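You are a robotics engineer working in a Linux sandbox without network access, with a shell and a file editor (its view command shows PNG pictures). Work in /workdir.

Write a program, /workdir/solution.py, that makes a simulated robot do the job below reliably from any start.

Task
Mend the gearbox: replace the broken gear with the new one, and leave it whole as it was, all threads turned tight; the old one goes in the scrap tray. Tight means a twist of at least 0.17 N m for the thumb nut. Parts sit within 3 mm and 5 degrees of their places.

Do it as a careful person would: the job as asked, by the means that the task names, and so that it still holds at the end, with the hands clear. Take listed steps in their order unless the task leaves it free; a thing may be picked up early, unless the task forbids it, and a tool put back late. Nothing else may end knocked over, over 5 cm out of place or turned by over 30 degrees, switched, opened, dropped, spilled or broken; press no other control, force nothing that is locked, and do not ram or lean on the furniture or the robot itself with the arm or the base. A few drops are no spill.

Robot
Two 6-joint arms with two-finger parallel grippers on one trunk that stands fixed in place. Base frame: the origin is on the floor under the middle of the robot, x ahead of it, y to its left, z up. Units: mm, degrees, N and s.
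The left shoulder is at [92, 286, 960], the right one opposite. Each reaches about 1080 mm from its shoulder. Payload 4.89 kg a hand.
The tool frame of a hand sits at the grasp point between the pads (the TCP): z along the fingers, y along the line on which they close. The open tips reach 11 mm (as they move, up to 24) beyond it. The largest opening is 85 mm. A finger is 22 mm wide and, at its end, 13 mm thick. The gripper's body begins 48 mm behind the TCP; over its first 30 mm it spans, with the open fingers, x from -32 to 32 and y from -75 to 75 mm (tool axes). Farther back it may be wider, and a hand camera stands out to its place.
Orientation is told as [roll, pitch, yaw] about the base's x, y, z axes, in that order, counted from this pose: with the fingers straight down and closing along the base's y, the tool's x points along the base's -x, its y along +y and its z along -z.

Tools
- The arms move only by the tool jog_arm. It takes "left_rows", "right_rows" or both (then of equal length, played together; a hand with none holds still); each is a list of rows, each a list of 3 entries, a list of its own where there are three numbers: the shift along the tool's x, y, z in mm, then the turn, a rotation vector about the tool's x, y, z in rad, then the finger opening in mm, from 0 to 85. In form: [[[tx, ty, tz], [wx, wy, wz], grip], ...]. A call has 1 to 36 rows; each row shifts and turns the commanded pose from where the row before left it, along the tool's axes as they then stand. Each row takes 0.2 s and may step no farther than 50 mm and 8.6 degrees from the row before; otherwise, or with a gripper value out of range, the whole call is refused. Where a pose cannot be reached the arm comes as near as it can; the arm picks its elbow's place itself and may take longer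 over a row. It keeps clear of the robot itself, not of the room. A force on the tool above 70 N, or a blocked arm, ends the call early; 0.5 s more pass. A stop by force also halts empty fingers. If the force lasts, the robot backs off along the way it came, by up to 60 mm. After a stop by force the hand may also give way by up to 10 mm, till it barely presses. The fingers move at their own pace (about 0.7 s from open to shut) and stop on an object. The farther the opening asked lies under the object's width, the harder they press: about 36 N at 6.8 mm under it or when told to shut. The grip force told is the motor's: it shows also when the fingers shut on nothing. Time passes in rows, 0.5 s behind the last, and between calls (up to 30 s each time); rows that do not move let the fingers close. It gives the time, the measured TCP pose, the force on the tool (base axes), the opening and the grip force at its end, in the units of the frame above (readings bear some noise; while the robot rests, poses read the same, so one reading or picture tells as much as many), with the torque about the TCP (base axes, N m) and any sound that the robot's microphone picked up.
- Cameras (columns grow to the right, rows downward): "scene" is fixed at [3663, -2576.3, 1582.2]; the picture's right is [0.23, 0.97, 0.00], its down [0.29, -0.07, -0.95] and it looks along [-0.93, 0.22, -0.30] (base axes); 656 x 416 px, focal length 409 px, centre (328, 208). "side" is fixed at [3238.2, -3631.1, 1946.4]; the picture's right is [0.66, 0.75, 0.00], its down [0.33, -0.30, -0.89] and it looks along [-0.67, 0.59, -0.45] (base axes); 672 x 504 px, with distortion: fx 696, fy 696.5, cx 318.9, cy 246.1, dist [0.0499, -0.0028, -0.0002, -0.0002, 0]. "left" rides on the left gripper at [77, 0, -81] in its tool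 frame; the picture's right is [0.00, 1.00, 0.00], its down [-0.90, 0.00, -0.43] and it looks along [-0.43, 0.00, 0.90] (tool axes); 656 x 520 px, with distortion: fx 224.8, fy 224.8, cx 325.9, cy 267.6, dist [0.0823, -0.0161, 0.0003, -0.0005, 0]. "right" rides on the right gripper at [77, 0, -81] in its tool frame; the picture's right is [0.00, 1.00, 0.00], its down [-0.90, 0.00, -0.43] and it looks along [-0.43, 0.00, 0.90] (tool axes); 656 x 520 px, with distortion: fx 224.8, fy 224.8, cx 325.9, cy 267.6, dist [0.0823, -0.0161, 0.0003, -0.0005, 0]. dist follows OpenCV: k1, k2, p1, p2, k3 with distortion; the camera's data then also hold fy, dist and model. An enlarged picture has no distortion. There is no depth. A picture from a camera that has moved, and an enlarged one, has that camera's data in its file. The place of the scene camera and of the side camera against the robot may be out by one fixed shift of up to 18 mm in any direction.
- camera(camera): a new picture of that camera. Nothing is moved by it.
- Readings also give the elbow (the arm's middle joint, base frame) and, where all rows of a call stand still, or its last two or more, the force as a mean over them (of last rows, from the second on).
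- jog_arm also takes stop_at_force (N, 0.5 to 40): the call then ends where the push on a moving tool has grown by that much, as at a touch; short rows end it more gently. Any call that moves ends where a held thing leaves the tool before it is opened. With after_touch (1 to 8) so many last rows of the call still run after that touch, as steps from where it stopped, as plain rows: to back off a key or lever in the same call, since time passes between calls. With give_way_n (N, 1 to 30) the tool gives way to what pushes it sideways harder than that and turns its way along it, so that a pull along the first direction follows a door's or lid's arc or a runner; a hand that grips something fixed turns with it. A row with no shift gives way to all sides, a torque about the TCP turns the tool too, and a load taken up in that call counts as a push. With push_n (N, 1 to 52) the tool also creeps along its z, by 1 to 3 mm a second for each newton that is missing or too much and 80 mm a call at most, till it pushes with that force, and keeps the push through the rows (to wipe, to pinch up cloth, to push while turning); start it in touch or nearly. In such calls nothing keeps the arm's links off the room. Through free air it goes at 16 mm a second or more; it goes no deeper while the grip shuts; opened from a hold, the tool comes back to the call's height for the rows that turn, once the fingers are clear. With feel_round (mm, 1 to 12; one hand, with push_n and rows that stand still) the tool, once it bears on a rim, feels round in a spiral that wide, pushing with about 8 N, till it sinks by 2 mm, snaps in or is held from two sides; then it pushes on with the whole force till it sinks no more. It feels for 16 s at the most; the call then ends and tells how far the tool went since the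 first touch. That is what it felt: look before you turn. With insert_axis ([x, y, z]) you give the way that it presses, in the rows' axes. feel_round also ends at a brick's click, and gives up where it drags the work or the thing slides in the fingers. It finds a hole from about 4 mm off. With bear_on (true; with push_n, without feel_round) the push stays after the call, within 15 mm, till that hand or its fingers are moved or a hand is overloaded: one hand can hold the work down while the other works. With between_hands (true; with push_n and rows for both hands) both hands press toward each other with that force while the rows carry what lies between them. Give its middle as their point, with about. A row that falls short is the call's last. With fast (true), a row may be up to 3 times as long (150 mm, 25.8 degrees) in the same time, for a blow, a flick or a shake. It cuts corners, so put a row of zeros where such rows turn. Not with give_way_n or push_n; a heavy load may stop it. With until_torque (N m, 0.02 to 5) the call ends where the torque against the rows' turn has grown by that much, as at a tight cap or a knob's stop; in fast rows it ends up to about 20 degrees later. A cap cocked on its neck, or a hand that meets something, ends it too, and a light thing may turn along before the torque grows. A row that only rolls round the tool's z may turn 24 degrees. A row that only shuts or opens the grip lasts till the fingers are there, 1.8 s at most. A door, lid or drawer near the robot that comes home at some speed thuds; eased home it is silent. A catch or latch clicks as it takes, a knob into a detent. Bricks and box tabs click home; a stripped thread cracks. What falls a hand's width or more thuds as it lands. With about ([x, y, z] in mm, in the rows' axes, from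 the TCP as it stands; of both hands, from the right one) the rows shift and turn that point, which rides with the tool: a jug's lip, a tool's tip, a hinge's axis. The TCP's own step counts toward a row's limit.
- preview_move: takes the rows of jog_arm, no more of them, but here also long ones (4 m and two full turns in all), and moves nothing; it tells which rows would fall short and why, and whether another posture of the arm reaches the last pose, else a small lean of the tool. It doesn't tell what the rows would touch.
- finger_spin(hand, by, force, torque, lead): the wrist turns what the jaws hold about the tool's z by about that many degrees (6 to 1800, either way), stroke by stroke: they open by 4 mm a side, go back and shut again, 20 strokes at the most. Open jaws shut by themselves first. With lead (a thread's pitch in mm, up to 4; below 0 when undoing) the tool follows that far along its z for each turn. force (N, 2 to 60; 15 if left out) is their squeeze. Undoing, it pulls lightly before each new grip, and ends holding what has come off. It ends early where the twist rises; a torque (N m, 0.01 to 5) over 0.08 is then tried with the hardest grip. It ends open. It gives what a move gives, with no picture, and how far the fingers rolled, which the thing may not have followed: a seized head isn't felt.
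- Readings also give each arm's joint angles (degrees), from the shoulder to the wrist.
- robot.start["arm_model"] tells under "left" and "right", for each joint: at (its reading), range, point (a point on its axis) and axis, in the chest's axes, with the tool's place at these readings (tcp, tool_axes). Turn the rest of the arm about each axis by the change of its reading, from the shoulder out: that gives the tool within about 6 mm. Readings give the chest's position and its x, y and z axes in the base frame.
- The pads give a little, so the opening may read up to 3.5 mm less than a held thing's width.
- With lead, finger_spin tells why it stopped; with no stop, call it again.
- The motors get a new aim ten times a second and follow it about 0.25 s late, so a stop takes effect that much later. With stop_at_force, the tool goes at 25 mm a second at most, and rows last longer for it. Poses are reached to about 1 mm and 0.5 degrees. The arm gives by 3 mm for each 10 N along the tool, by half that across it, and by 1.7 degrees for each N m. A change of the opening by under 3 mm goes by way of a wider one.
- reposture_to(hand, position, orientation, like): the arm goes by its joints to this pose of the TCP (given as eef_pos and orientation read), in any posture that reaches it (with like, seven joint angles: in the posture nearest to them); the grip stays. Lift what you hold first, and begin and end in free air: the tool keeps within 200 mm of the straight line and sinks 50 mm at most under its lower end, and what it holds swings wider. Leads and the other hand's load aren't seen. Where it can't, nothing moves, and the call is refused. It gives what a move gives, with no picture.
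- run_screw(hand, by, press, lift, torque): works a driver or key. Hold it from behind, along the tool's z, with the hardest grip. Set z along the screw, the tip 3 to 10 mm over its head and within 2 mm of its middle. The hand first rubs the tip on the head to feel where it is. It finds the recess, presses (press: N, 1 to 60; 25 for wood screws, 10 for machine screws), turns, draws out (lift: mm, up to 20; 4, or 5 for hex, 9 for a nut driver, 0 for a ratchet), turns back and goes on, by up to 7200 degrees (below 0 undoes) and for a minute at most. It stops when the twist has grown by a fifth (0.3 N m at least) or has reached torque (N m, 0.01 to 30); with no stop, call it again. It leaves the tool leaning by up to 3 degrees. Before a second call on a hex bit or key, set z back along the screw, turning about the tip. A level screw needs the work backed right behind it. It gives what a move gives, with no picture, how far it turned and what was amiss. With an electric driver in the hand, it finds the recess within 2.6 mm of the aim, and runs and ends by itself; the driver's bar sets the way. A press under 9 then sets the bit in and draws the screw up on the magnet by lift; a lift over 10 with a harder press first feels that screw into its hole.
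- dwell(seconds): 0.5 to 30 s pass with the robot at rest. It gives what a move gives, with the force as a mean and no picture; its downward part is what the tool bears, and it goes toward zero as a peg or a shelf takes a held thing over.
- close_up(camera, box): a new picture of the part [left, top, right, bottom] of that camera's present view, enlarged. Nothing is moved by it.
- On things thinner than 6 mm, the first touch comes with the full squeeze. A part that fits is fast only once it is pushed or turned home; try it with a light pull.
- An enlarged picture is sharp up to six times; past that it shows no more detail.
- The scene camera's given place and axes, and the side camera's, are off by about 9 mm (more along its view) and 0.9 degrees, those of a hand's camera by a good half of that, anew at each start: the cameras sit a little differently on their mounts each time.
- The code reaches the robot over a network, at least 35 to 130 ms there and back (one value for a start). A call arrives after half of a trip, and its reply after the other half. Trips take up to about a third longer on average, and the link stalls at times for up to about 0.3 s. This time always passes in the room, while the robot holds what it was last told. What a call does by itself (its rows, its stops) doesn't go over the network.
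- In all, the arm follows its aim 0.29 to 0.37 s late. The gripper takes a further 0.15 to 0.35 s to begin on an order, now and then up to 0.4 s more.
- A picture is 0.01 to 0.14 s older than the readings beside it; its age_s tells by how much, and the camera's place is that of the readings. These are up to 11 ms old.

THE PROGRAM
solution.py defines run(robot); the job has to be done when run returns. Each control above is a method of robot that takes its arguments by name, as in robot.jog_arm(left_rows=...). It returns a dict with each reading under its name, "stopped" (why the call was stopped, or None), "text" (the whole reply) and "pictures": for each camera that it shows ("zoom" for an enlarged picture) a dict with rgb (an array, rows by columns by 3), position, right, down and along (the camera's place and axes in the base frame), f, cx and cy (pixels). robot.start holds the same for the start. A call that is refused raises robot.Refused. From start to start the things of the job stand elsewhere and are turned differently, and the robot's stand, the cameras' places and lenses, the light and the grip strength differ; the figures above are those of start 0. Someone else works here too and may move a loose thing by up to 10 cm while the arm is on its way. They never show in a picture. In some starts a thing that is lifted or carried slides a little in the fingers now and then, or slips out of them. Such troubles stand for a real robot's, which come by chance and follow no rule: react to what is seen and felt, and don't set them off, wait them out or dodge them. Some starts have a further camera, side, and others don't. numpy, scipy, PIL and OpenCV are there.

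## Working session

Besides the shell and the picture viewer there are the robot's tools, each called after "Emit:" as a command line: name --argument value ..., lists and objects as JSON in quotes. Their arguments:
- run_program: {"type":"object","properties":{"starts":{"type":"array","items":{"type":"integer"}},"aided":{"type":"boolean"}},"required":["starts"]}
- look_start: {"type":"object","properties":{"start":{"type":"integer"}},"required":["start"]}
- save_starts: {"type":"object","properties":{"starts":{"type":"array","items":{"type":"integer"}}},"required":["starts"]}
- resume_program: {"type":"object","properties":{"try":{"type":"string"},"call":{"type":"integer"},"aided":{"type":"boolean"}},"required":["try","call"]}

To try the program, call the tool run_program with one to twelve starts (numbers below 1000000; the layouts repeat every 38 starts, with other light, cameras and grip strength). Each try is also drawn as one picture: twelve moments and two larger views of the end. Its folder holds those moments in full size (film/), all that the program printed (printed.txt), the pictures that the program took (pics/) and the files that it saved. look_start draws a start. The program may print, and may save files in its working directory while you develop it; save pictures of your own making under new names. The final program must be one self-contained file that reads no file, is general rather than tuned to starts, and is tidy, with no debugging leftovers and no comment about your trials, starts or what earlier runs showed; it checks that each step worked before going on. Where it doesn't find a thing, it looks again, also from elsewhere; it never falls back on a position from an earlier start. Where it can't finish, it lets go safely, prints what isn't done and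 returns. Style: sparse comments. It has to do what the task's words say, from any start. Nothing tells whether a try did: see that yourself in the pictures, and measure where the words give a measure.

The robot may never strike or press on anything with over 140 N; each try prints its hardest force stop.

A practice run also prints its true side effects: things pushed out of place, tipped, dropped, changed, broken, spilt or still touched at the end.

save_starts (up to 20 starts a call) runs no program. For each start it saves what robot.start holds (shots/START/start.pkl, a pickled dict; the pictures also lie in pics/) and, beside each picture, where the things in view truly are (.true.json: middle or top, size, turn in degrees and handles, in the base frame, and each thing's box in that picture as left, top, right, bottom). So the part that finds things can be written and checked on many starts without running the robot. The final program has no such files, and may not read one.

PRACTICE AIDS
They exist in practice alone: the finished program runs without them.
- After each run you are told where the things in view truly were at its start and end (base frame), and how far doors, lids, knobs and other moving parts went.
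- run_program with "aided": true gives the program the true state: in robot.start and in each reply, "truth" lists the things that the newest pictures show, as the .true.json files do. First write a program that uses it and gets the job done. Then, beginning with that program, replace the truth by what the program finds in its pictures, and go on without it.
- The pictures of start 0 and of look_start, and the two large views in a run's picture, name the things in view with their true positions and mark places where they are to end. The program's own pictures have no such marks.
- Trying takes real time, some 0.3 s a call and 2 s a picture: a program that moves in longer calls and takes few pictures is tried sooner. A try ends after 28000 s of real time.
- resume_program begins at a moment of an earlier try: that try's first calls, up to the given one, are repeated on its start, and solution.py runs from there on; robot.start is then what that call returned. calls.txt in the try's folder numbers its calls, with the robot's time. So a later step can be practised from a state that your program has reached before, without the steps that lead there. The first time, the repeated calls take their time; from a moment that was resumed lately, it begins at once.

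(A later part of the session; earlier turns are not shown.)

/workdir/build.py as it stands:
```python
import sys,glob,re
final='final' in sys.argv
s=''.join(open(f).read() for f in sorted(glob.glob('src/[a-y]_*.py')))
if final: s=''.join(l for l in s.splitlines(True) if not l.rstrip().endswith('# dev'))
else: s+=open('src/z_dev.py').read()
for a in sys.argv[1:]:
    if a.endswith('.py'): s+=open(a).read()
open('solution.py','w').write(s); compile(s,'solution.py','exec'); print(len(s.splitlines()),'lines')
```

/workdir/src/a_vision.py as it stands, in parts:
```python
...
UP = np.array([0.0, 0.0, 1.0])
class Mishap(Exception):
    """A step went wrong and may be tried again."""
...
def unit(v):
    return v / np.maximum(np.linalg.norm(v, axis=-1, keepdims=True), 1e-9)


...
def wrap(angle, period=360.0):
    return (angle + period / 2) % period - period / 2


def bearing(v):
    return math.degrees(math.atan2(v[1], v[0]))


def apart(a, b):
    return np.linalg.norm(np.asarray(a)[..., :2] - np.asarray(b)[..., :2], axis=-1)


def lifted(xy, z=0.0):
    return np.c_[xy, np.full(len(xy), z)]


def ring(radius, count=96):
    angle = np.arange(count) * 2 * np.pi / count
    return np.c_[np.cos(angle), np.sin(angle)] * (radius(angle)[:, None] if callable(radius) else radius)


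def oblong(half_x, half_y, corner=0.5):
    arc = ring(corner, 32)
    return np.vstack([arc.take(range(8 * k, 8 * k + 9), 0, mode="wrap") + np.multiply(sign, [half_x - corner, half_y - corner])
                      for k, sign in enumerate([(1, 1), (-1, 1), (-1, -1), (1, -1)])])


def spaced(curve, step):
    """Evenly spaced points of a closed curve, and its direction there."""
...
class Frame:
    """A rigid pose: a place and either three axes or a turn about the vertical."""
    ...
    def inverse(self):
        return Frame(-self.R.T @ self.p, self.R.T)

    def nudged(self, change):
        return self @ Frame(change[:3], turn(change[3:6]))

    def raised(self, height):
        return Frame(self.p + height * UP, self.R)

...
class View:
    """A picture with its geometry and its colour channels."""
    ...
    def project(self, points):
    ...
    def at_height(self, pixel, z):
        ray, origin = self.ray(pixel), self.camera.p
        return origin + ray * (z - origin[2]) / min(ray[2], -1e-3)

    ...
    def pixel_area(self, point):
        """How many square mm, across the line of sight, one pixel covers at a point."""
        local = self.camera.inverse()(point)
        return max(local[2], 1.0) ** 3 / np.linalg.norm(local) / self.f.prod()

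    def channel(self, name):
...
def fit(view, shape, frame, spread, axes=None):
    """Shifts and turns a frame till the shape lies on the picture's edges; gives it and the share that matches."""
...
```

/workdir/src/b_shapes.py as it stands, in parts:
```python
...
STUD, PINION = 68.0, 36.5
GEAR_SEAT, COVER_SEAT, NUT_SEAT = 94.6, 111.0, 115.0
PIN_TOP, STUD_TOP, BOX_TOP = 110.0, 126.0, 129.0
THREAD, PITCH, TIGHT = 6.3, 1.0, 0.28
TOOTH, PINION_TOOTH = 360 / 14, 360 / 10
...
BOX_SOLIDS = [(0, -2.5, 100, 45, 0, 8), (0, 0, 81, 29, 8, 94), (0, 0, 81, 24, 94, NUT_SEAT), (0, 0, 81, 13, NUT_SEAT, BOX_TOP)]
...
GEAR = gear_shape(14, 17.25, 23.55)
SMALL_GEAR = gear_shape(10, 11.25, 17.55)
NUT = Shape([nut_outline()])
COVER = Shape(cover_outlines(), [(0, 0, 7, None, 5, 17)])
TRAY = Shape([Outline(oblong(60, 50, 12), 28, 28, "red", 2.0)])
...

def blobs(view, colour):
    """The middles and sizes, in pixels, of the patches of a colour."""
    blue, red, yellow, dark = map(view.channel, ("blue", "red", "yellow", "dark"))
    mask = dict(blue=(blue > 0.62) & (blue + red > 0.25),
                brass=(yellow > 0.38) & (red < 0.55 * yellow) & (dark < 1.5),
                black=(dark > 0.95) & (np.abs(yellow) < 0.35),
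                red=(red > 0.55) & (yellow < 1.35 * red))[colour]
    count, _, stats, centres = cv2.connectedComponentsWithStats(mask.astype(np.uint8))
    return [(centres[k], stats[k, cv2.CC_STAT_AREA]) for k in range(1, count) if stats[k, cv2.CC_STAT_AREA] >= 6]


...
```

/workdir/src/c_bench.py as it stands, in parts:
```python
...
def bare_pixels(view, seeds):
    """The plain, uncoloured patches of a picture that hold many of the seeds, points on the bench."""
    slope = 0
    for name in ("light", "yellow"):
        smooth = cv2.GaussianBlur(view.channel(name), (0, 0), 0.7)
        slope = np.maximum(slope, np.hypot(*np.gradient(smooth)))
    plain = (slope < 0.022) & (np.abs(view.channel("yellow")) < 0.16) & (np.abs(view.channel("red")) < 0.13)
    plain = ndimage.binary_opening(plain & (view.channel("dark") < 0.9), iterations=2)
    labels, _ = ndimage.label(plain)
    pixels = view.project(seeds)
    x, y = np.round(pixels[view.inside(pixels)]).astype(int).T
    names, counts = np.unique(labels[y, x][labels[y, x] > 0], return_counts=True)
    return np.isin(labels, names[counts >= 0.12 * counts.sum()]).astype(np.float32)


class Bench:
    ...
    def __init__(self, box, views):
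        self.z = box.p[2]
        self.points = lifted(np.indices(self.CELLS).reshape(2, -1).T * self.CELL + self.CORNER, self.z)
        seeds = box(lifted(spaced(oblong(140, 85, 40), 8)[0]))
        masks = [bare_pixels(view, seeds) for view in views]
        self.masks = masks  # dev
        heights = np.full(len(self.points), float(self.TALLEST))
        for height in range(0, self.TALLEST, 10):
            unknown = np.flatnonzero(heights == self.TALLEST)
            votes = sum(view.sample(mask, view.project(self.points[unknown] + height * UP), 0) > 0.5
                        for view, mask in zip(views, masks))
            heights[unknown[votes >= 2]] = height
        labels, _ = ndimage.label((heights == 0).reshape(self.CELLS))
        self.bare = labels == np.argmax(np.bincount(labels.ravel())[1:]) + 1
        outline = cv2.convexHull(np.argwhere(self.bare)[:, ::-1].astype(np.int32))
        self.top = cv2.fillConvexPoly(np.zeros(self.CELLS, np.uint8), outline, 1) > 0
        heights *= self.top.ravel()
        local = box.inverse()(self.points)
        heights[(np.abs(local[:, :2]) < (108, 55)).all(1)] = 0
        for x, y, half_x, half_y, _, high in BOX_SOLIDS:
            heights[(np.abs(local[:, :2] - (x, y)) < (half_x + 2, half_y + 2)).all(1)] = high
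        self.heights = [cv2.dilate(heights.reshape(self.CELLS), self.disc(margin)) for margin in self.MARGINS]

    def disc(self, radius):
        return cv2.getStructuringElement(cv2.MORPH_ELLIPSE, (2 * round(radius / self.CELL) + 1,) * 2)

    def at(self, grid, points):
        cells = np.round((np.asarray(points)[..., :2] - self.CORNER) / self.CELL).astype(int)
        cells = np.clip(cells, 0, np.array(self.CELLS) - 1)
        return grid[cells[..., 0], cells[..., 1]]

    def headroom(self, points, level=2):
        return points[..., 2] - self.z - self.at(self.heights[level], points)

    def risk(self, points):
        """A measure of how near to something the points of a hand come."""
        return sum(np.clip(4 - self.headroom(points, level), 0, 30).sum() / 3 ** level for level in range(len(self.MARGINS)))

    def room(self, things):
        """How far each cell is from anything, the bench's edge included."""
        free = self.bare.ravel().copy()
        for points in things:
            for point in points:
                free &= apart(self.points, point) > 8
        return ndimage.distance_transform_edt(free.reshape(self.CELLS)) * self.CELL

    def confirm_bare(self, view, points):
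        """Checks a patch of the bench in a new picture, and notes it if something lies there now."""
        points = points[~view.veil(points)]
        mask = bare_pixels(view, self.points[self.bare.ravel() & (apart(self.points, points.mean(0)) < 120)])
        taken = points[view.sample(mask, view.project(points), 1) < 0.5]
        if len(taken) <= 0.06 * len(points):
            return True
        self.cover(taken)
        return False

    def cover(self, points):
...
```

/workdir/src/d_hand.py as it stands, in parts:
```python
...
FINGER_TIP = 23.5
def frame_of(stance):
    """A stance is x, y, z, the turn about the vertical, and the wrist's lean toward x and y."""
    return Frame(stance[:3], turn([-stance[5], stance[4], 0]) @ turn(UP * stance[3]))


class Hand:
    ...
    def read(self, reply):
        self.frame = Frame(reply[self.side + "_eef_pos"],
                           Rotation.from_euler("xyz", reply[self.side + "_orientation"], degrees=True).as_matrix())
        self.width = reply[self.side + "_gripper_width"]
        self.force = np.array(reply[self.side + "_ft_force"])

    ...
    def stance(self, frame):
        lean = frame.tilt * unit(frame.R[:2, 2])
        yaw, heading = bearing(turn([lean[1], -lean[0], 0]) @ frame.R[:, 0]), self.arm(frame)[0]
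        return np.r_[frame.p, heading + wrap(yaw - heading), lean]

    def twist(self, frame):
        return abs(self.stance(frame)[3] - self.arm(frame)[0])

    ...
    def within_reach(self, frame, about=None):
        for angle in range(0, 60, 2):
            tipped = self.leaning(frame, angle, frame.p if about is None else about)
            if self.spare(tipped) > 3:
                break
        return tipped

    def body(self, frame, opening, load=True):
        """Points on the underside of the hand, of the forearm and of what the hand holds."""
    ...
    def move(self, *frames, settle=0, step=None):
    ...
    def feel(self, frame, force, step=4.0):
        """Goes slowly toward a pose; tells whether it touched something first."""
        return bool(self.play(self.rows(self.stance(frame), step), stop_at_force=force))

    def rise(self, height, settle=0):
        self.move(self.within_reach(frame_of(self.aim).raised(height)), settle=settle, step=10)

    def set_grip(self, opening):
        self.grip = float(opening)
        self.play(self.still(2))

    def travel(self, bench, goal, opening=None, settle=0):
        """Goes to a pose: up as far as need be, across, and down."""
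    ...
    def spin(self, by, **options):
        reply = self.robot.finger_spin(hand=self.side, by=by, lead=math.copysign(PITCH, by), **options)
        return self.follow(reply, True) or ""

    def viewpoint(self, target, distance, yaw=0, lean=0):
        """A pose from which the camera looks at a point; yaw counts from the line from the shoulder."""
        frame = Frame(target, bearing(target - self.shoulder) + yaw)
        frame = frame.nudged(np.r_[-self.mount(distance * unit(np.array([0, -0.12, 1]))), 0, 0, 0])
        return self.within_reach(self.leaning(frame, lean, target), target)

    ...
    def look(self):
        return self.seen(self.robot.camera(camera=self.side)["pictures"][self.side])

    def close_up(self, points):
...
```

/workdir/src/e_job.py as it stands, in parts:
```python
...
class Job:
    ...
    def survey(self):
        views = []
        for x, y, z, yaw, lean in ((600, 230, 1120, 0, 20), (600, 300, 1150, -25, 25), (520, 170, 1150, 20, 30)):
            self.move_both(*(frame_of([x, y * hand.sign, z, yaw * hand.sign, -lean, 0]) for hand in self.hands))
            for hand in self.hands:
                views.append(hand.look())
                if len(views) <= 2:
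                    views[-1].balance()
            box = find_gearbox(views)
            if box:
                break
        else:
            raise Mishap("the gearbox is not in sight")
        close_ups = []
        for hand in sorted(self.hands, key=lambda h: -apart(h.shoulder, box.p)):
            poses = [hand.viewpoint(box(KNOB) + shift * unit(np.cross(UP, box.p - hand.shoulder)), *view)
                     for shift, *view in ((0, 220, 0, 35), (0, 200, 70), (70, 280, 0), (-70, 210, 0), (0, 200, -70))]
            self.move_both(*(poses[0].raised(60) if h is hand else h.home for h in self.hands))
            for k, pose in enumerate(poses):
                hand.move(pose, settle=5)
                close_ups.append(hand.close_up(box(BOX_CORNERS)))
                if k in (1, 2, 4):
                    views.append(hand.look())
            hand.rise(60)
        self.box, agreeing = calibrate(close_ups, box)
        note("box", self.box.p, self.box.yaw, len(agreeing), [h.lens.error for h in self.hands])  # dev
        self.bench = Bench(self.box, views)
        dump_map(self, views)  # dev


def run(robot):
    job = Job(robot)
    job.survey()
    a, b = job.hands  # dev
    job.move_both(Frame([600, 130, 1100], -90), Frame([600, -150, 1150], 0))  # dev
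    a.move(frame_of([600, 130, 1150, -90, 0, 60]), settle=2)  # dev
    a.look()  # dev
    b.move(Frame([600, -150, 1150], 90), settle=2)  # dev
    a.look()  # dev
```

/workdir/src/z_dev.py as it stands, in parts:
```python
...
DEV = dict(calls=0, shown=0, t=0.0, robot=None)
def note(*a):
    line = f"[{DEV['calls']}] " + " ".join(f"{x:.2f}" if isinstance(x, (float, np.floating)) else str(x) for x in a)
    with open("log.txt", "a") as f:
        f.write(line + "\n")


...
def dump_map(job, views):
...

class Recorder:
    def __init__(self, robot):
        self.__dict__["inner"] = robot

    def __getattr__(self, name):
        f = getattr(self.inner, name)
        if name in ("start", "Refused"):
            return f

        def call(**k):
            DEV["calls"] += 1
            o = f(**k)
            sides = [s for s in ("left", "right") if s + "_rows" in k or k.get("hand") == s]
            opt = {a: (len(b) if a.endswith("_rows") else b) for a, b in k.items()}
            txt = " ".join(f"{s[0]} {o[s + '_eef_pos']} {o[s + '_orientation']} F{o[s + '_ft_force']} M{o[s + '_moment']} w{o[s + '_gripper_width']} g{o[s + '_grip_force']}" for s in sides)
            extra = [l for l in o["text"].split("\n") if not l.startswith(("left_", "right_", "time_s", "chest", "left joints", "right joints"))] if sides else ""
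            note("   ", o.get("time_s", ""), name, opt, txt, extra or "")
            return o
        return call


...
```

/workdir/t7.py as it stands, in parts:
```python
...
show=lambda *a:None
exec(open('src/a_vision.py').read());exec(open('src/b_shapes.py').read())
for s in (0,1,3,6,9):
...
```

View /workdir/v/a.png

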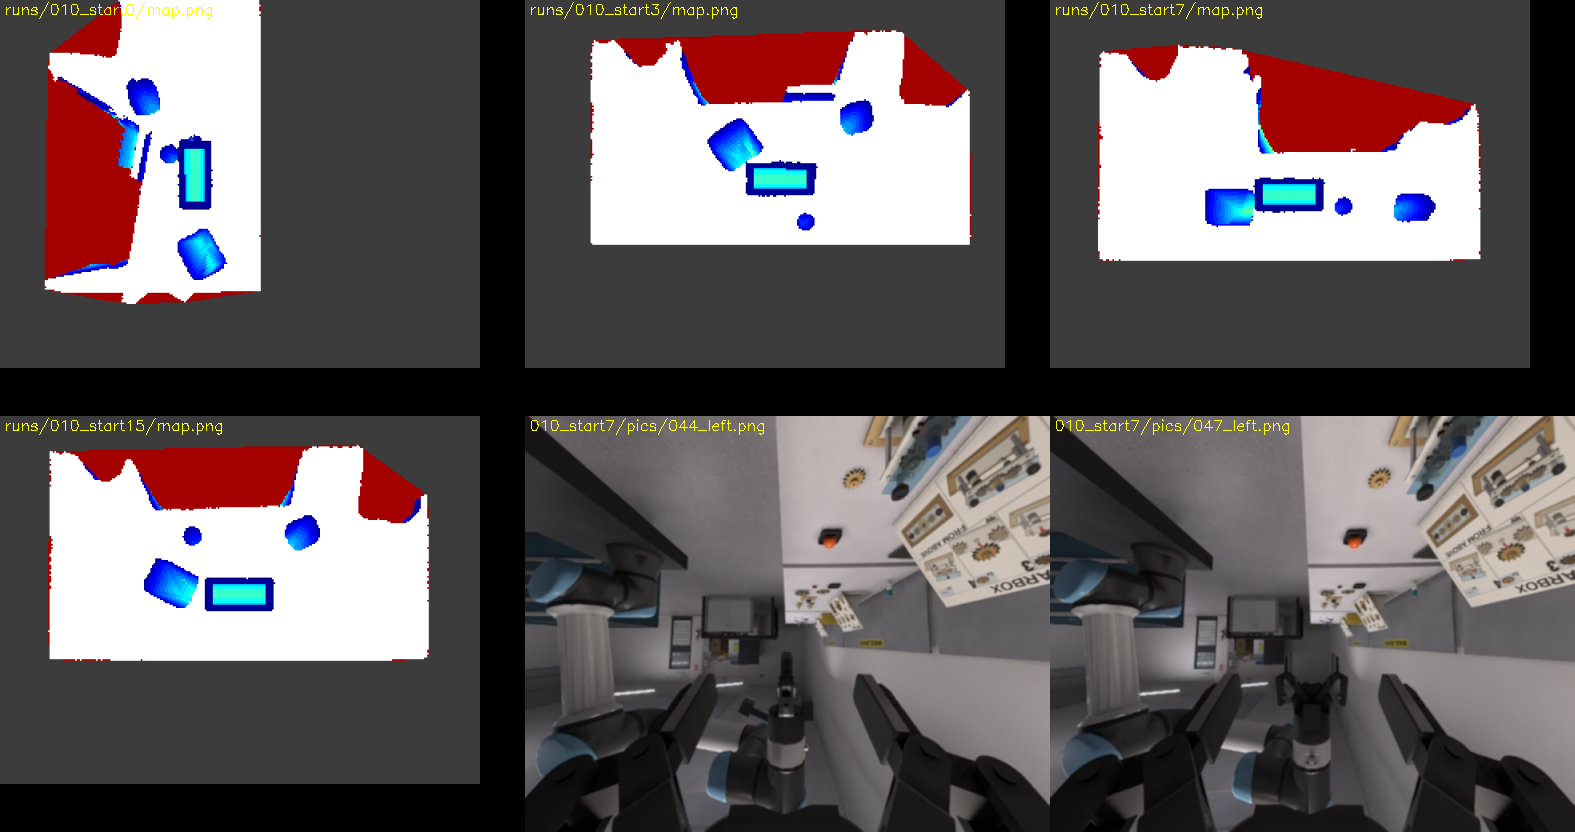

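```bash
cd /workdir && python - <<'EOF'
s=open('src/c_bench.py').read()
s=s.replace('''    plain = ndimage.binary_opening(plain & (view.channel("dark") < 0.9), iterations=2)
    labels, _ = ndimage.label(plain)
''','''    labels, _ = ndimage.label(ndimage.binary_erosion(plain & (view.channel("dark") < 0.9), iterations=3, border_value=1))
''').replace('''    return np.isin(labels, names[counts >= 0.12 * counts.sum()]).astype(np.float32)''',
'''    return ndimage.binary_dilation(np.isin(labels, names[counts >= 0.12 * counts.sum()]), iterations=4).astype(np.float32)''')
s=s.replace('''        self.top = cv2.fillConvexPoly(np.zeros(self.CELLS, np.uint8), outline, 1) > 0
        heights *= self.top.ravel()
''','''        self.top = cv2.fillConvexPoly(np.zeros(self.CELLS, np.uint8), outline, 1) > 0
        heights *= ndimage.binary_erosion(self.top, iterations=3).ravel()
        tall = cv2.morphologyEx((heights == self.TALLEST).reshape(self.CELLS).astype(np.uint8), cv2.MORPH_CLOSE, self.disc(45))
        heights[tall.ravel() > 0] = self.TALLEST
''')
s=s.replace('''        free = self.bare.ravel().copy()
        for points in things:
            for point in points:
                free &= apart(self.points, point) > 8
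        return ndimage.distance_transform_edt(free.reshape(self.CELLS)) * self.CELL
''','''        free = self.bare.copy()
        for points in things:
            free[self.cells(points)] = False
        return ndimage.distance_transform_edt(free) * self.CELL
''').replace('''    def at(self, grid, points):
        cells = np.round((np.asarray(points)[..., :2] - self.CORNER) / self.CELL).astype(int)
        cells = np.clip(cells, 0, np.array(self.CELLS) - 1)
        return grid[cells[..., 0], cells[..., 1]]
''','''    def cells(self, points):
        cells = np.round((np.asarray(points)[..., :2] - self.CORNER) / self.CELL).astype(int)
        return tuple(np.moveaxis(np.clip(cells, 0, np.array(self.CELLS) - 1), -1, 0))
''').replace('self.at(self.heights[level], points)','self.heights[level][self.cells(points)]')
i=s.index('        if len(taken) <=')
s=s[:i]+'''        if len(taken) <= 0.06 * len(points):
            return True
        self.bare[self.cells(taken)] = False
        return False
'''
open('src/c_bench.py','w').write(s)

s=open('src/b_shapes.py').read()
s=s.replace('''def blobs(view, colour):
    """The middles and sizes, in pixels, of the patches of a colour."""''','''class Part:
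    """A loose thing: how it looks, how it is held, where it belongs, and where it is now."""

    def __init__(self, name, kind, seat=None, place="box"):
        self.name, self.seat, self.frame, self.place = name, seat, seat, place
        self.shape, self.colour, self.area, self.middle, self.period, rim, self.width, self.grip_height = {
            "nut": (NUT, "black", (330, 1000), 8.5, 30, ring(12.5), 24.5, 26.5),
            "cover": (COVER, "blue", (90, 500), 11.5, 180, oblong(80, 24), 16, 29),
            "gear": (GEAR, "brass", (450, 1800), 7, TOOTH, ring(23.5), 16, 31.2),
            "tray": (TRAY, "red", (3000, 16000), 14, 180, oblong(60, 50, 12), 0, 0)}[kind]
        self.kind, self.likeness = kind, 0.6
        self.footprint = np.vstack([lifted(spaced(rim * part, 10)[0]) for part in (1, 0.6, 0.2)])

    def surroundings(self, frame, margin):
        """Points that bound the part, with a margin all round."""
        rim = frame(self.footprint + margin * unit(self.footprint))
        return np.vstack([rim, rim + 2 * self.middle * UP])


def blobs(view, colour, without=()):
    """The middles and sizes, in pixels, of the patches of a colour that lie outside some convex bodies."""''')
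s=s.replace('''[colour]
    count, _, stats, centres = cv2.connectedComponentsWithStats(mask.astype(np.uint8))
''','''[colour].astype(np.uint8)
    for corners in without:
        cv2.fillConvexPoly(mask, cv2.convexHull(np.round(view.project(corners)).astype(np.int32)), 0)
    count, _, stats, centres = cv2.connectedComponentsWithStats(mask)
''')
open('src/b_shapes.py','w').write(s)

s=open('src/e_job.py').read()
i=s.index('        dump_map(self, views)')
s=s[:i]+'''        dump_map(self, views)  # dev
        self.nuts = [Part("thumb nut", "nut", self.box @ Frame([x, 0, NUT_SEAT])) for x in (-STUD, STUD)]
        self.cover = Part("cover", "cover", self.box.raised(COVER_SEAT))
        self.old = Part("broken gear", "gear", self.box.raised(GEAR_SEAT))
        self.old.likeness = 0.35
        self.new = Part("new gear", "gear", self.box.raised(GEAR_SEAT), None)
        self.tray = Part("scrap tray", "tray", self.box, None)
        self.parts = [*self.nuts, self.cover, self.old, self.new, self.tray]
        for part in (self.tray, self.new):
            spots = np.array([spot for view in views for spot in self.sightings(view, part)]).reshape(-1, 3)
            near = apart(spots[:, None], spots) < 20
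            if near.sum(1).max(initial=0) >= 2:
                part.frame, part.place = Frame(np.median(spots[near[near.sum(1).argmax()]], 0)), "bench"
            note(part.name, part.place, part.frame.p, len(spots), near.sum(1).max(initial=0))  # dev

    # ---- Looking for things

    def sightings(self, view, part):
        """Places on the bench where a patch of the part's colour and size lies, the nearest to its last place first."""
        gearbox = [self.box(np.vstack([lifted(oblong(half_x + 2, half_y + 2) + (x, y), z) for z in (low, high + 2)]))
                   for x, y, half_x, half_y, low, high in BOX_SOLIDS]
        others = [p.frame.p for p in self.parts if p is not part and p.kind == part.kind and p.place in ("bench", "tray")]
        spots = []
        for pixel, area in blobs(view, part.colour, gearbox):
            spot = view.at_height(pixel, self.bench.z + part.middle) - part.middle * UP
            if (part.area[0] < area * view.pixel_area(spot) < part.area[1] and self.bench.top[self.bench.cells(spot)]
                    and not view.veil(spot[None])[0] and all(apart(spot, other) > 15 for other in others)):
                spots.append(spot)
        return sorted(spots, key=lambda spot: apart(spot, part.frame.p))

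    def locate(self, hand, part, guess):
        """Takes a close look at a place on the bench; notes the part's pose if it lies there."""
        radius = np.linalg.norm(part.footprint, axis=1).max()
        view = hand.close_up(guess + np.vstack([lifted(ring(radius + 15, 12), z) for z in (0, 25)]))
        for spot in sorted(self.sightings(view, part), key=lambda spot: apart(spot, guess))[:2]:
            slack = 9 if part is self.tray else 2.5
            frame, share = fit(view, part.shape, Frame(spot, part.frame.yaw), [slack, slack, 0, 0, 0, part.period / 3])
            note("locate", part.name, frame.p, frame.yaw, "blob", spot - frame.p, "was", part.frame.p - frame.p, share)  # dev
            if share > part.likeness:
                part.frame, part.place = frame, "bench"
                return True
        return False

    def find(self, part):
        """Looks for a loose part from above, first around its last place, then all over the bench."""
        part.place, last = None, np.r_[part.frame.p[:2], self.bench.z]
        grid = [np.array([x, y, self.bench.z]) for x in (550, 750, 950) for y in (-350, -120, 120, 350)]
        grid = sorted((p for p in grid if self.bench.top[self.bench.cells(p)]), key=lambda p: apart(p, last))
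        for target, yaw in [(last, 0), (last, 70), (last, -70), *((p, 0) for p in grid)]:
            hand = self.use(min(self.hands, key=lambda h: apart(h.shoulder, target)))
            hand.travel(self.bench, hand.viewpoint(target, 430, yaw), 85, settle=4)
            if any(self.locate(hand, part, spot) for spot in self.sightings(hand.look(), part)[:4]):
                return
        raise Mishap(f"the {part.name} is not in sight")

    def inspect(self, hand):
        """Measures how the part sits in the fingers."""
        part = hand.part
        view = hand.close_up(part.surroundings(hand.frame @ hand.held, 8))
        frame, share = fit(view, part.shape, view.hand @ hand.held, [2.5, 0.6, 2.5, 1, 4, min(part.period / 3, 5)], view.hand.R)
        held = view.hand.inverse() @ frame
        note("inspect", part.name, held.p, Rotation.from_matrix(held.R @ hand.held.R.T).as_rotvec(degrees=True), "was", hand.held.p, share)  # dev
        if share > part.likeness:
            hand.held = held
        return share > part.likeness

    # ---- Handling

    def use(self, hand):
        for other in self.hands:
            if other is not hand and np.linalg.norm(other.frame.p - other.home.p) > 10:
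                other.travel(self.bench, other.home)
        return hand

    def cost(self, hand, frame, opening):
        """How unfit a pose is: out of reach, near to things, or with the wrist near its stop."""
        if hand.spare(frame) < 3 or hand.twist(frame) > 173:
            return math.inf
        return self.bench.risk(hand.body(frame, opening, load=False)) + hand.twist(frame) / 20

    def grasps(self, hand, part, frame):
        """The ways to hold a part that lies at a pose: upright if the arm reaches, else leaning."""
        if part.kind == "cover":
            upright = [frame @ Frame(part.grip_height * UP, yaw) for yaw in (-90, 90)]
        else:
            upright = [Frame(frame.p + part.grip_height * UP, self.box.yaw + yaw) for yaw in range(0, 360, 15)]
        if hand.spare(upright[0].raised(12)) > 3 or part.place == "box":
            return upright
        inward = unit((hand.shoulder - frame.p) * (1, 1, 0))
        for angle in range(8, 50, 3):
            corner = frame.p + (part.grip_height - FINGER_TIP) * UP + 11 * max(0, 1 - angle / 35) * inward
            leaning = [hand.leaning(Frame(corner, bearing(inward) + yaw) @ Frame([x, 0, FINGER_TIP]), angle, corner)
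                       for yaw, x in ((0, -11), (180, 11))]
            if hand.spare(leaning[0].raised(45)) > 8:
                return leaning
        return []

    def plan_grasp(self, part, hands):
        """The best hand and pose for taking a part, with a liking for the given hands."""
        options = [(self.cost(hand, grasp, part.width + 16) + 40 * grasp.tilt + 300 * (hand not in hands)
                    - min(hand.spare(grasp), 30), hand, grasp)
                   for hand in self.hands for grasp in self.grasps(hand, part, part.frame)]
        cost, hand, grasp = min(options, key=lambda option: option[0], default=(math.inf, None, None))
        if cost == math.inf:
            raise Mishap(f"the {part.name} is out of reach")
        note("grasp", part.name, hand.side, hand.stance(grasp), cost, hand.spare(grasp))  # dev
        return self.use(hand), grasp

    def reach_round(self, hand, part, grasp):
        hand.move(hand.within_reach(grasp.raised(14)), settle=1)
        if hand.feel(grasp, 8, 3):
            part.place = part.place if part.place == "box" else None
            raise Mishap(f"the fingers met something at the {part.name}")

    def shut_on(self, hand, part):
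        hand.set_grip(0)
        if abs(hand.width - part.width) > 3:
            hand.set_grip(part.width + 14)
            part.place = None
            raise Mishap(f"the fingers missed the {part.name}")
        hand.part, hand.held, part.place = part, hand.frame.inverse() @ part.frame, "hand"
        hand.held.p[1] = 0

    def let_go(self, hand, place):
        part, hand.part = hand.part, None
        part.frame, part.place = hand.frame @ hand.held, place
        hand.set_grip(part.width + 14)

    def holder(self, part):
        return next(hand for hand in self.hands if hand.part is part)

    def pick(self, part, hands):
        """Takes a part from the bench, after a last look from just above it."""
        for _ in range(5):
            if part.place is None:
                self.find(part)
            hand, grasp = self.plan_grasp(part, hands)
            planned = part.frame
            hand.travel(self.bench, hand.within_reach(grasp.raised(48)), part.width + 16, settle=4)
            if not self.locate(hand, part, planned.p):
                part.place = None
                continue
            swing = wrap(part.frame.yaw - planned.yaw, 180) if part.kind == "cover" else 0
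            if apart(part.frame.p, planned.p) < 10 and abs(swing) < 8:
                grasp = Frame(part.frame.p, swing) @ Frame(grasp.p - planned.p, grasp.R)
                self.reach_round(hand, part, grasp)
                self.shut_on(hand, part)
                hand.move(hand.within_reach(grasp.raised(25)), step=10)
                return
        raise Mishap(f"the {part.name} could not be taken")

    def parking(self, hand, hands):
        """A pose for the hand that sets its part on a bare spot which all the given hands reach upright."""
        part, bench = hand.part, self.bench
        room = bench.room([p.frame(p.footprint) for p in self.parts if p.place == "bench"])
        points = bench.points.reshape(*bench.CELLS, 3)[::3, ::3][room[::3, ::3] > 35]
        points = points[np.all([apart(points, h.shoulder) < 880 for h in (hand, *hands)], 0)]
        options = []
        for yaw in (0, 90, -90) if part.kind == "cover" else (0,):
            rim = Frame([0, 0, 0], part.seat.yaw + yaw)(part.footprint)
            least = room[bench.cells(points[:, None] + rim)].min(1)
            effort = apart(points, part.seat.p) + 0.5 * apart(points, hand.shoulder) + 6 * np.clip(50 - least, 0, 50) + abs(yaw) / 2
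            for k in [k for k in np.argsort(effort) if least[k] > 15][:25]:
                turns = [part.seat.yaw + yaw] if part.kind == "cover" else range(0, 360, 30)
                poses = [Frame(points[k], angle) @ hand.held.inverse() for angle in turns]
                options += [(effort[k] + self.cost(hand, pose, part.width + 16), pose) for pose in poses]
        cost, pose = min(options, key=lambda option: option[0], default=(math.inf, None))
        if cost == math.inf:
            raise Mishap(f"there is no room for the {part.name}")
        note("parking", part.name, hand.stance(pose), cost)  # dev
        return pose

    def set_down(self, hand, pose):
        """Lowers the held part till it touches; tells whether it did so at about that pose."""
        hand.move(hand.within_reach(pose.raised(9)))
        return hand.feel(pose.raised(-7), 3, 1.5) and hand.frame.p[2] < pose.p[2] + 7

    def park(self, part, hands=()):
        hand = self.use(self.holder(part))
        for _ in range(6):
            pose = self.parking(hand, hands)
            patch = (pose @ hand.held)(np.vstack([part.footprint, part.footprint + 10 * unit(part.footprint)]))
            hand.travel(self.bench, hand.within_reach(pose.raised(75)), settle=3)
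            self.inspect(hand)
            if not self.bench.confirm_bare(hand.look(), patch):
                note("spot is taken")  # dev
                continue
            if self.set_down(hand, pose):
                self.let_go(hand, "bench")
                part.frame = Frame([*part.frame.p[:2], self.bench.z], part.frame.yaw)
                return hand.rise(35)
            self.bench.bare[self.bench.cells(patch)] = False
            hand.rise(40)
        raise Mishap(f"the {part.name} could not be set down")

    def seat_hands(self, part):
        """The hands that can work at the part's seat: those with reach to spare, else the better one."""
        spare = [hand.spare(part.seat.raised(part.grip_height + 20)) for hand in self.hands]
        return [hand for hand, reach in zip(self.hands, spare) if reach >= min(max(spare), 15)]

    def fetch(self, part):
        """Gets a part squarely into a hand that reaches its seat, by way of the bench if need be."""
        hands = self.seat_hands(part)
        for _ in range(4):
            if part.place != "hand":
                self.pick(part, hands)
            hand = self.holder(part)
            if hand in hands and hand.held.tilt < 4:
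                return hand
            self.park(part, hands[:1])
        raise Mishap(f"no square grip on the {part.name}")

    def insert(self, hand, seats, entry, force):
        """Lowers the held part over its pin or studs, from entry mm above one of the seats."""
        part = hand.part
        options = [(self.cost(hand, pose, part.width + 14) + 30 * abs(pose.R[:, 1] @ self.box.R[:, 0]) * (part.kind == "gear"), k)
                   for k, pose in enumerate(seat @ hand.held.inverse() for seat in seats)]
        seat = seats[min(options)[1]]
        hand.travel(self.bench, hand.within_reach((seat @ hand.held.inverse()).raised(entry + 14)), settle=4)
        for shift in ((0, 0), (0, 0), (0.8, 0), (-0.8, 0), (0, 0.8), (0, -0.8)):
            if not self.inspect(hand) or hand.held.tilt > 5:
                self.park(part)
                raise Mishap(f"the {part.name} has slid in the fingers")
            pose = seat.nudged(np.r_[shift, 0, 0, 0, 0]) @ hand.held.inverse()
            hand.move(pose.raised(entry + 4), step=3, settle=2)
            note("above", part.name, hand.frame.p - pose.raised(entry + 4).p, hand.stance(hand.frame)[3:] - hand.stance(pose)[3:])  # dev
            hand.aim[:3] = hand.frame.p
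            hand.feel(pose.raised(-2.5), force, 1.0)
            left = (hand.frame @ hand.held).p[2] - seat.p[2]
            note("inserted", part.name, left, hand.frame.p - pose.p)  # dev
            if left < 1.5:
                return
            hand.move(hand.within_reach(pose.raised(entry + 12)), step=5, settle=3)
        raise Mishap(f"the {part.name} does not go in")

    def check_seat(self, hand, part, height=0.0):
        """Looks whether a part sits in its place."""
        view = hand.close_up(part.surroundings(part.seat, 12))
        frame, share = fit(view, part.shape, Frame(part.seat.p + height * UP, part.frame.yaw), [0.4, 0.4, 3, 2, 2, min(part.period / 3, 8)])
        note("seat", part.name, frame.p - part.seat.p, frame.tilt, wrap(frame.yaw - part.seat.yaw, part.period), share)  # dev
        return share > 0.5 and abs(frame.p[2] - part.seat.p[2] - height) < 1.8 and frame.tilt < 4

    # ---- The steps

    def lift_off(self, part):
        hand, grasp = self.plan_grasp(part, self.seat_hands(part))
        if part.kind == "gear":
            grasp = min((part.seat @ Frame(part.grip_height * UP, yaw) for yaw in (0, 180)), key=hand.twist)
        hand.travel(self.bench, hand.within_reach(grasp.raised(35)), part.width + 14)
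        self.reach_round(hand, part, grasp)
        if part.kind == "nut":
            for _ in range(8):
                if "come off" in hand.spin(-1800, force=20):
                    break
            else:
                raise Mishap("the thumb nut does not come off")
            part.frame = Frame(hand.frame.p - part.grip_height * UP, hand.frame.yaw)
        self.shut_on(hand, part)
        here = frame_of(hand.aim)
        if hand.feel(here.raised(8 if part.kind == "nut" else 18), 20, 4):
            self.let_go(hand, "box")
            raise Mishap(f"the {part.name} is stuck")
        hand.rise(12)

    def take_off(self, part):
        if part.place is None:
            self.find(part)
        if part.place == "box":
            self.lift_off(part)
        if part.place == "hand":
            self.park(part)

    def tray_poses(self, hand):
        """Poses that bring the held gear to the middle of the tray's floor, leaning as far as the reach asks."""
        floor = self.tray.frame.p + 4 * UP
        poses = []
        for yaw in range(0, 360, 30):
            pose = hand.within_reach((Frame(floor, yaw) @ hand.held.inverse()).raised(70), floor + 70 * UP).raised(-70)
            poses.append(pose.raised(floor[2] - (pose @ hand.held)(hand.part.footprint)[:, 2].min()))
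        return sorted((p for p in poses if p.tilt < 36), key=lambda p: self.cost(hand, p, 32))

    def scrap(self, part):
        if self.tray.place is None and part.place != "hand":
            self.find(self.tray)
        nearest = [min(self.hands, key=lambda h: apart(h.shoulder, self.tray.frame.p))]
        if part.place == "box":
            self.lift_off(part)
        elif part.place != "hand":
            self.pick(part, nearest)
        if self.tray.place is None or not self.tray_poses(self.holder(part)):
            self.park(part, nearest)
            self.pick(part, nearest)
        hand = self.holder(part)
        for _ in range(4):
            poses, planned = self.tray_poses(hand), self.tray.frame.p
            if not poses:
                break
            hand.travel(self.bench, poses[0].raised(70), settle=3)
            spots = self.sightings(hand.look(), self.tray)
            if not spots or not self.locate(hand, self.tray, spots[0]):
                self.tray.place = None
                self.park(part)
                break
            if apart(self.tray.frame.p, planned) < 12:
                pose = Frame(poses[0].p + self.tray.frame.p - planned, poses[0].R)
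                hand.move(pose.raised(40))
                if not self.set_down(hand, pose):
                    break
                self.let_go(hand, "tray")
                return hand.rise(60)
        raise Mishap("the broken gear did not get into the tray")

    def mesh(self, hand):
        """The turn at which the new gear's teeth fall between those of both small gears."""
        hand.travel(self.bench, hand.viewpoint(self.box([0, 0, PIN_TOP]), 190), settle=4)
        view = hand.close_up(self.box(lifted(oblong(62, 28), PIN_TOP - 8)))
        phases = []
        for x in (-PINION, PINION):
            gap_inward = self.box @ Frame([x, 0, GEAR_SEAT], PINION_TOOTH / 2)
            frame, share = fit(view, SMALL_GEAR, gap_inward, [0.4, 0.4, 0.5, 0, 0, PINION_TOOTH / 3])
            note("pinion", frame.p - gap_inward.p, wrap(frame.yaw - gap_inward.yaw, PINION_TOOTH), share)  # dev
            if share > 0.4:
                phases.append(np.exp(-2j * np.pi * (frame.yaw - gap_inward.yaw) / PINION_TOOTH))
        return self.box.yaw + np.angle(sum(phases)) / (2 * np.pi) * TOOTH

    def fit_gear(self, part):
        if part.place != "hand":
            part.seat = Frame(part.seat.p, self.mesh(self.use(self.seat_hands(part)[0])))
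        hand = self.fetch(part)
        self.insert(hand, [part.seat @ Frame([0, 0, 0], k * TOOTH) for k in range(14)], PIN_TOP - GEAR_SEAT, 10)
        self.let_go(hand, "box")
        hand.rise(50, settle=4)
        self.check_seat(hand, part)

    def fit_cover(self, part):
        hand = self.fetch(part)
        self.insert(hand, [part.seat], STUD_TOP - COVER_SEAT, 6)
        self.let_go(hand, "box")
        hand.rise(50, settle=4)
        self.check_seat(hand, part)

    def screw_on(self, part):
        hand = self.fetch(part)
        seats = [Frame(part.seat.p + THREAD * UP, yaw) for yaw in range(0, 360, 30)]
        self.insert(hand, seats, STUD_TOP - NUT_SEAT - THREAD, 6)
        hand.part, part.place = None, "box"
        for _ in range(6):
            if hand.spin(1800, force=15, torque=TIGHT):
                break
        hand.grip = part.width + 14
        hand.rise(50, settle=4)
        self.check_seat(hand, part)

    def recover(self):
        for hand in self.hands:
            if hand.frame.p[2] < self.bench.z + 200:
                if not hand.part:
                    hand.set_grip(max(hand.grip, 30))
                hand.rise(35)

    def steps(self):
        return [*((self.take_off, part) for part in (*self.nuts, self.cover)), (self.scrap, self.old),
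                (self.fit_gear, self.new), (self.fit_cover, self.cover), *((self.screw_on, nut) for nut in self.nuts)]

    def work(self, first=0):
        for k, (step, part) in enumerate(self.steps()):
            if k < first: continue  # dev
            checkpoint(self, k)  # dev
            for _ in range(3):
                try:
                    step(part)
                    break
                except Mishap as mishap:
                    print(mishap)
                    note("MISHAP", mishap)  # dev
                    self.recover()
            else:
                return
        self.use(None)


def run(robot):
    job = Job(robot)
    job.survey()
    job.work()
'''
open('src/e_job.py','w').write(s)
s=open('src/z_dev.py').read()
s=s.replace('''class Recorder:''','''def checkpoint(job, k):
    note("=== STEP", k)
    hands = [dict((a, b) for a, b in h.__dict__.items() if a not in ("robot", "first")) for h in job.hands]
    firsts = [dict(rgb=h.first.rgb, position=h.first.given.p, right=h.first.given.R[:, 0], down=h.first.given.R[:, 1], along=h.first.given.R[:, 2],
                   f=h.first.f[0], fy=h.first.f[1], cx=h.first.centre[0] + .5, cy=h.first.centre[1] + .5, dist=h.first.dist) for h in job.hands]
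    state = dict(job=dict((a, b) for a, b in job.__dict__.items() if a not in ("robot", "hands")), hands=hands, firsts=firsts, calls=DEV["calls"], k=k)
    with open(f"state{k}.pkl", "wb") as f:
        Saver(f).dump(state)


class Saver(pickle.Pickler):
    def persistent_id(self, o):
        if isinstance(o, type) and globals().get(o.__name__) is o and o.__name__ in ("Frame", "Lens", "Part", "Bench"):
            return o.__name__
        for n in ("NUT", "COVER", "GEAR", "TRAY"):
            if o is globals()[n]:
                return n


class Loader(pickle.Unpickler):
    def persistent_load(self, n):
        return globals()[n]


def restore(robot, data):
    import io
    state = Loader(io.BytesIO(data)).load()
    job = Job.__new__(Job)
    job.__dict__.update(state["job"]); job.robot = robot; job.hands = []
    for d, pic in zip(state["hands"], state["firsts"]):
        h = Hand.__new__(Hand); h.__dict__.update(d); h.robot = robot; h.first = View(pic, h.lens); job.hands.append(h)
    DEV["calls"] = state["calls"]
    return job, state["k"]


class Recorder:''')
open('src/z_dev.py','w').write(s)
EOF
python build.py
```

```text
1220 lines
```

Emit:
run_program --starts '[0,6,7,15]'

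```text
start 0: the program ran to its end; ended at 541 s after 86 calls; force stops 0; side effects: gb cover is still touched; picture: runs/011_start0/film.png
truly, at the start (base frame, mm): small gear middle [813.0, 140.0, 842.0], turned 18.0 degrees; small gear middle [887.0, 140.0, 842.0], turned 18.0 degrees; new gear middle [914.0, 219.0, 747.0], turned -147.0 degrees; gear cover middle [850.0, 140.0, 860.0], turned 0.0 degrees; thumb nut middle [782.0, 140.0, 862.0], turned 0.0 degrees; thumb nut middle [918.0, 140.0, 862.0], turned 0.0 degrees; broken gear middle [850.0, 140.0, 842.0], turned 0.0 degrees; scrap top [605.0, 118.0, 744.0], turned 28.0 degrees; leaflet middle [798.0, 411.0, 873.0], turned -11.0 degrees; oil can middle [400.0, 540.0, 833.0], turned 12.0 degrees; scrap tray middle [605.0, 118.0, 754.0], turned 28.0 degrees
truly, at the end (base frame, mm): small gear middle [813.0, 140.0, 842.0], turned 18.0 degrees; small gear middle [887.0, 140.0, 842.0], turned 18.0 degrees; new gear middle [914.0, 219.0, 747.0], turned -147.0 degrees; gear cover middle [747.0, 240.0, 930.0], turned 0.0 degrees; thumb nut middle [625.0, 255.0, 746.0], turned -16.0 degrees; thumb nut middle [744.0, 31.0, 746.0], turned 60.0 degrees; broken gear middle [850.0, 140.0, 842.0], turned 0.0 degrees; scrap top [605.0, 118.0, 744.0], turned 28.0 degrees; leaflet middle [798.0, 411.0, 873.0], turned -11.0 degrees; scrap tray middle [605.0, 118.0, 754.0], turned 28.0 degrees; orange ball middle [1089.0, 293.0, 765.0], turned -79.0 degrees; ball dish middle [1089.0, 293.0, 749.0], turned 18.0 degrees
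there is no room for the cover
there is no room for the cover
there is no room for the cover

start 6: the program ran to its end; ended at 1031 s after 173 calls; force stops 0; side effects: none; picture: runs/011_start6/film.png
truly, at the start (base frame, mm): small gear middle [840.0, -114.0, 842.0], turned -72.0 degrees; small gear middle [840.0, -187.0, 842.0], turned -72.0 degrees; new gear middle [727.0, -127.0, 747.0], turned -101.0 degrees; gear cover middle [840.0, -150.0, 860.0], turned -90.0 degrees; thumb nut middle [840.0, -82.0, 862.0], turned -90.0 degrees; thumb nut middle [840.0, -218.0, 862.0], turned -90.0 degrees; broken gear middle [840.0, -150.0, 842.0], turned -90.0 degrees; scrap top [877.0, 141.0, 744.0], turned -102.0 degrees; orange ball middle [877.0, -505.0, 765.0], turned -153.0 degrees; ball dish middle [877.0, -505.0, 749.0], turned -57.0 degrees
truly, at the end (base frame, mm): small gear middle [840.0, -114.0, 842.0], turned -72.0 degrees; small gear middle [840.0, -187.0, 842.0], turned -72.0 degrees; new gear middle [840.0, -150.0, 842.0], turned 39.0 degrees; gear cover middle [840.0, -150.0, 860.0], turned -90.0 degrees; thumb nut middle [840.0, -82.0, 862.0], turned -168.0 degrees; thumb nut middle [840.0, -218.0, 862.0], turned -111.0 degrees; broken gear middle [875.0, 139.0, 751.0], turned 87.0 degrees; scrap top [877.0, 141.0, 744.0], turned -102.0 degrees
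the cover slipped out of the fingers

start 7: the program ran to its end; ended at 558 s after 101 calls; force stops 0; side effects: gb cover is still touched; picture: runs/011_start7/film.png
truly, at the start (base frame, mm): small gear middle [790.0, 36.0, 842.0], turned -72.0 degrees; small gear middle [790.0, -37.0, 842.0], turned -72.0 degrees; new gear middle [752.0, -170.0, 747.0], turned -177.0 degrees; gear cover middle [790.0, 0.0, 860.0], turned -90.0 degrees; thumb nut middle [790.0, 68.0, 862.0], turned -90.0 degrees; thumb nut middle [790.0, -68.0, 862.0], turned -90.0 degrees; broken gear middle [790.0, 0.0, 842.0], turned -90.0 degrees; scrap top [747.0, 183.0, 744.0], turned -91.0 degrees; scrap tray middle [747.0, 183.0, 754.0], turned -91.0 degrees; orange ball middle [747.0, -378.0, 765.0], turned 169.0 degrees; ball dish middle [747.0, -378.0, 749.0], turned -94.0 degrees
truly, at the end (base frame, mm): small gear middle [790.0, 36.0, 842.0], turned -72.0 degrees; small gear middle [790.0, -37.0, 842.0], turned -72.0 degrees; new gear middle [752.0, -170.0, 747.0], turned -177.0 degrees; gear cover middle [836.0, -434.0, 894.0], turned -90.0 degrees; thumb nut middle [670.0, 29.0, 746.0], turned -136.0 degrees; thumb nut middle [671.0, -135.0, 746.0], turned 150.0 degrees; broken gear middle [790.0, 0.0, 842.0], turned -90.0 degrees; scrap top [747.0, 183.0, 744.0], turned -91.0 degrees; orange ball middle [747.0, -378.0, 765.0], turned 169.0 degrees; ball dish middle [747.0, -378.0, 749.0], turned -94.0 degrees; notebook middle [1140.0, -470.0, 746.0], turned -97.0 degrees; leaflet middle [1024.0, -121.0, 873.0], turned -89.0 degrees
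the cover could not be set down
there is no room for the cover
there is no room for the cover

start 15: the program ran to its end; ended at 566 s after 109 calls; force stops 0; side effects: gb cover is still touched; picture: runs/011_start15/film.png
truly, at the start (base frame, mm): small gear middle [840.0, 36.0, 842.0], turned -72.0 degrees; small gear middle [840.0, -37.0, 842.0], turned -72.0 degrees; new gear middle [1020.0, 145.0, 747.0], turned 172.0 degrees; gear cover middle [840.0, 0.0, 860.0], turned -90.0 degrees; thumb nut middle [840.0, 68.0, 862.0], turned -90.0 degrees; thumb nut middle [840.0, -68.0, 862.0], turned -90.0 degrees; broken gear middle [840.0, 0.0, 842.0], turned -90.0 degrees; scrap top [867.0, 206.0, 744.0], turned -116.0 degrees; scrap tray middle [867.0, 206.0, 754.0], turned -116.0 degrees
truly, at the end (base frame, mm): small gear middle [840.0, 36.0, 842.0], turned -72.0 degrees; small gear middle [840.0, -37.0, 842.0], turned -72.0 degrees; new gear middle [1020.0, 145.0, 747.0], turned 172.0 degrees; gear cover middle [924.0, -479.0, 895.0], turned -90.0 degrees; thumb nut middle [731.0, 90.0, 746.0], turned 166.0 degrees; broken gear middle [840.0, 0.0, 842.0], turned -90.0 degrees; scrap top [867.0, 206.0, 744.0], turned -116.0 degrees; notebook middle [1190.0, -470.0, 746.0], turned -97.0 degrees; orange ball middle [1026.0, -197.0, 765.0], turned -158.0 degrees; ball dish middle [1026.0, -197.0, 749.0], turned -61.0 degrees
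the cover could not be set down
there is no room for the cover
there is no room for the cover
```

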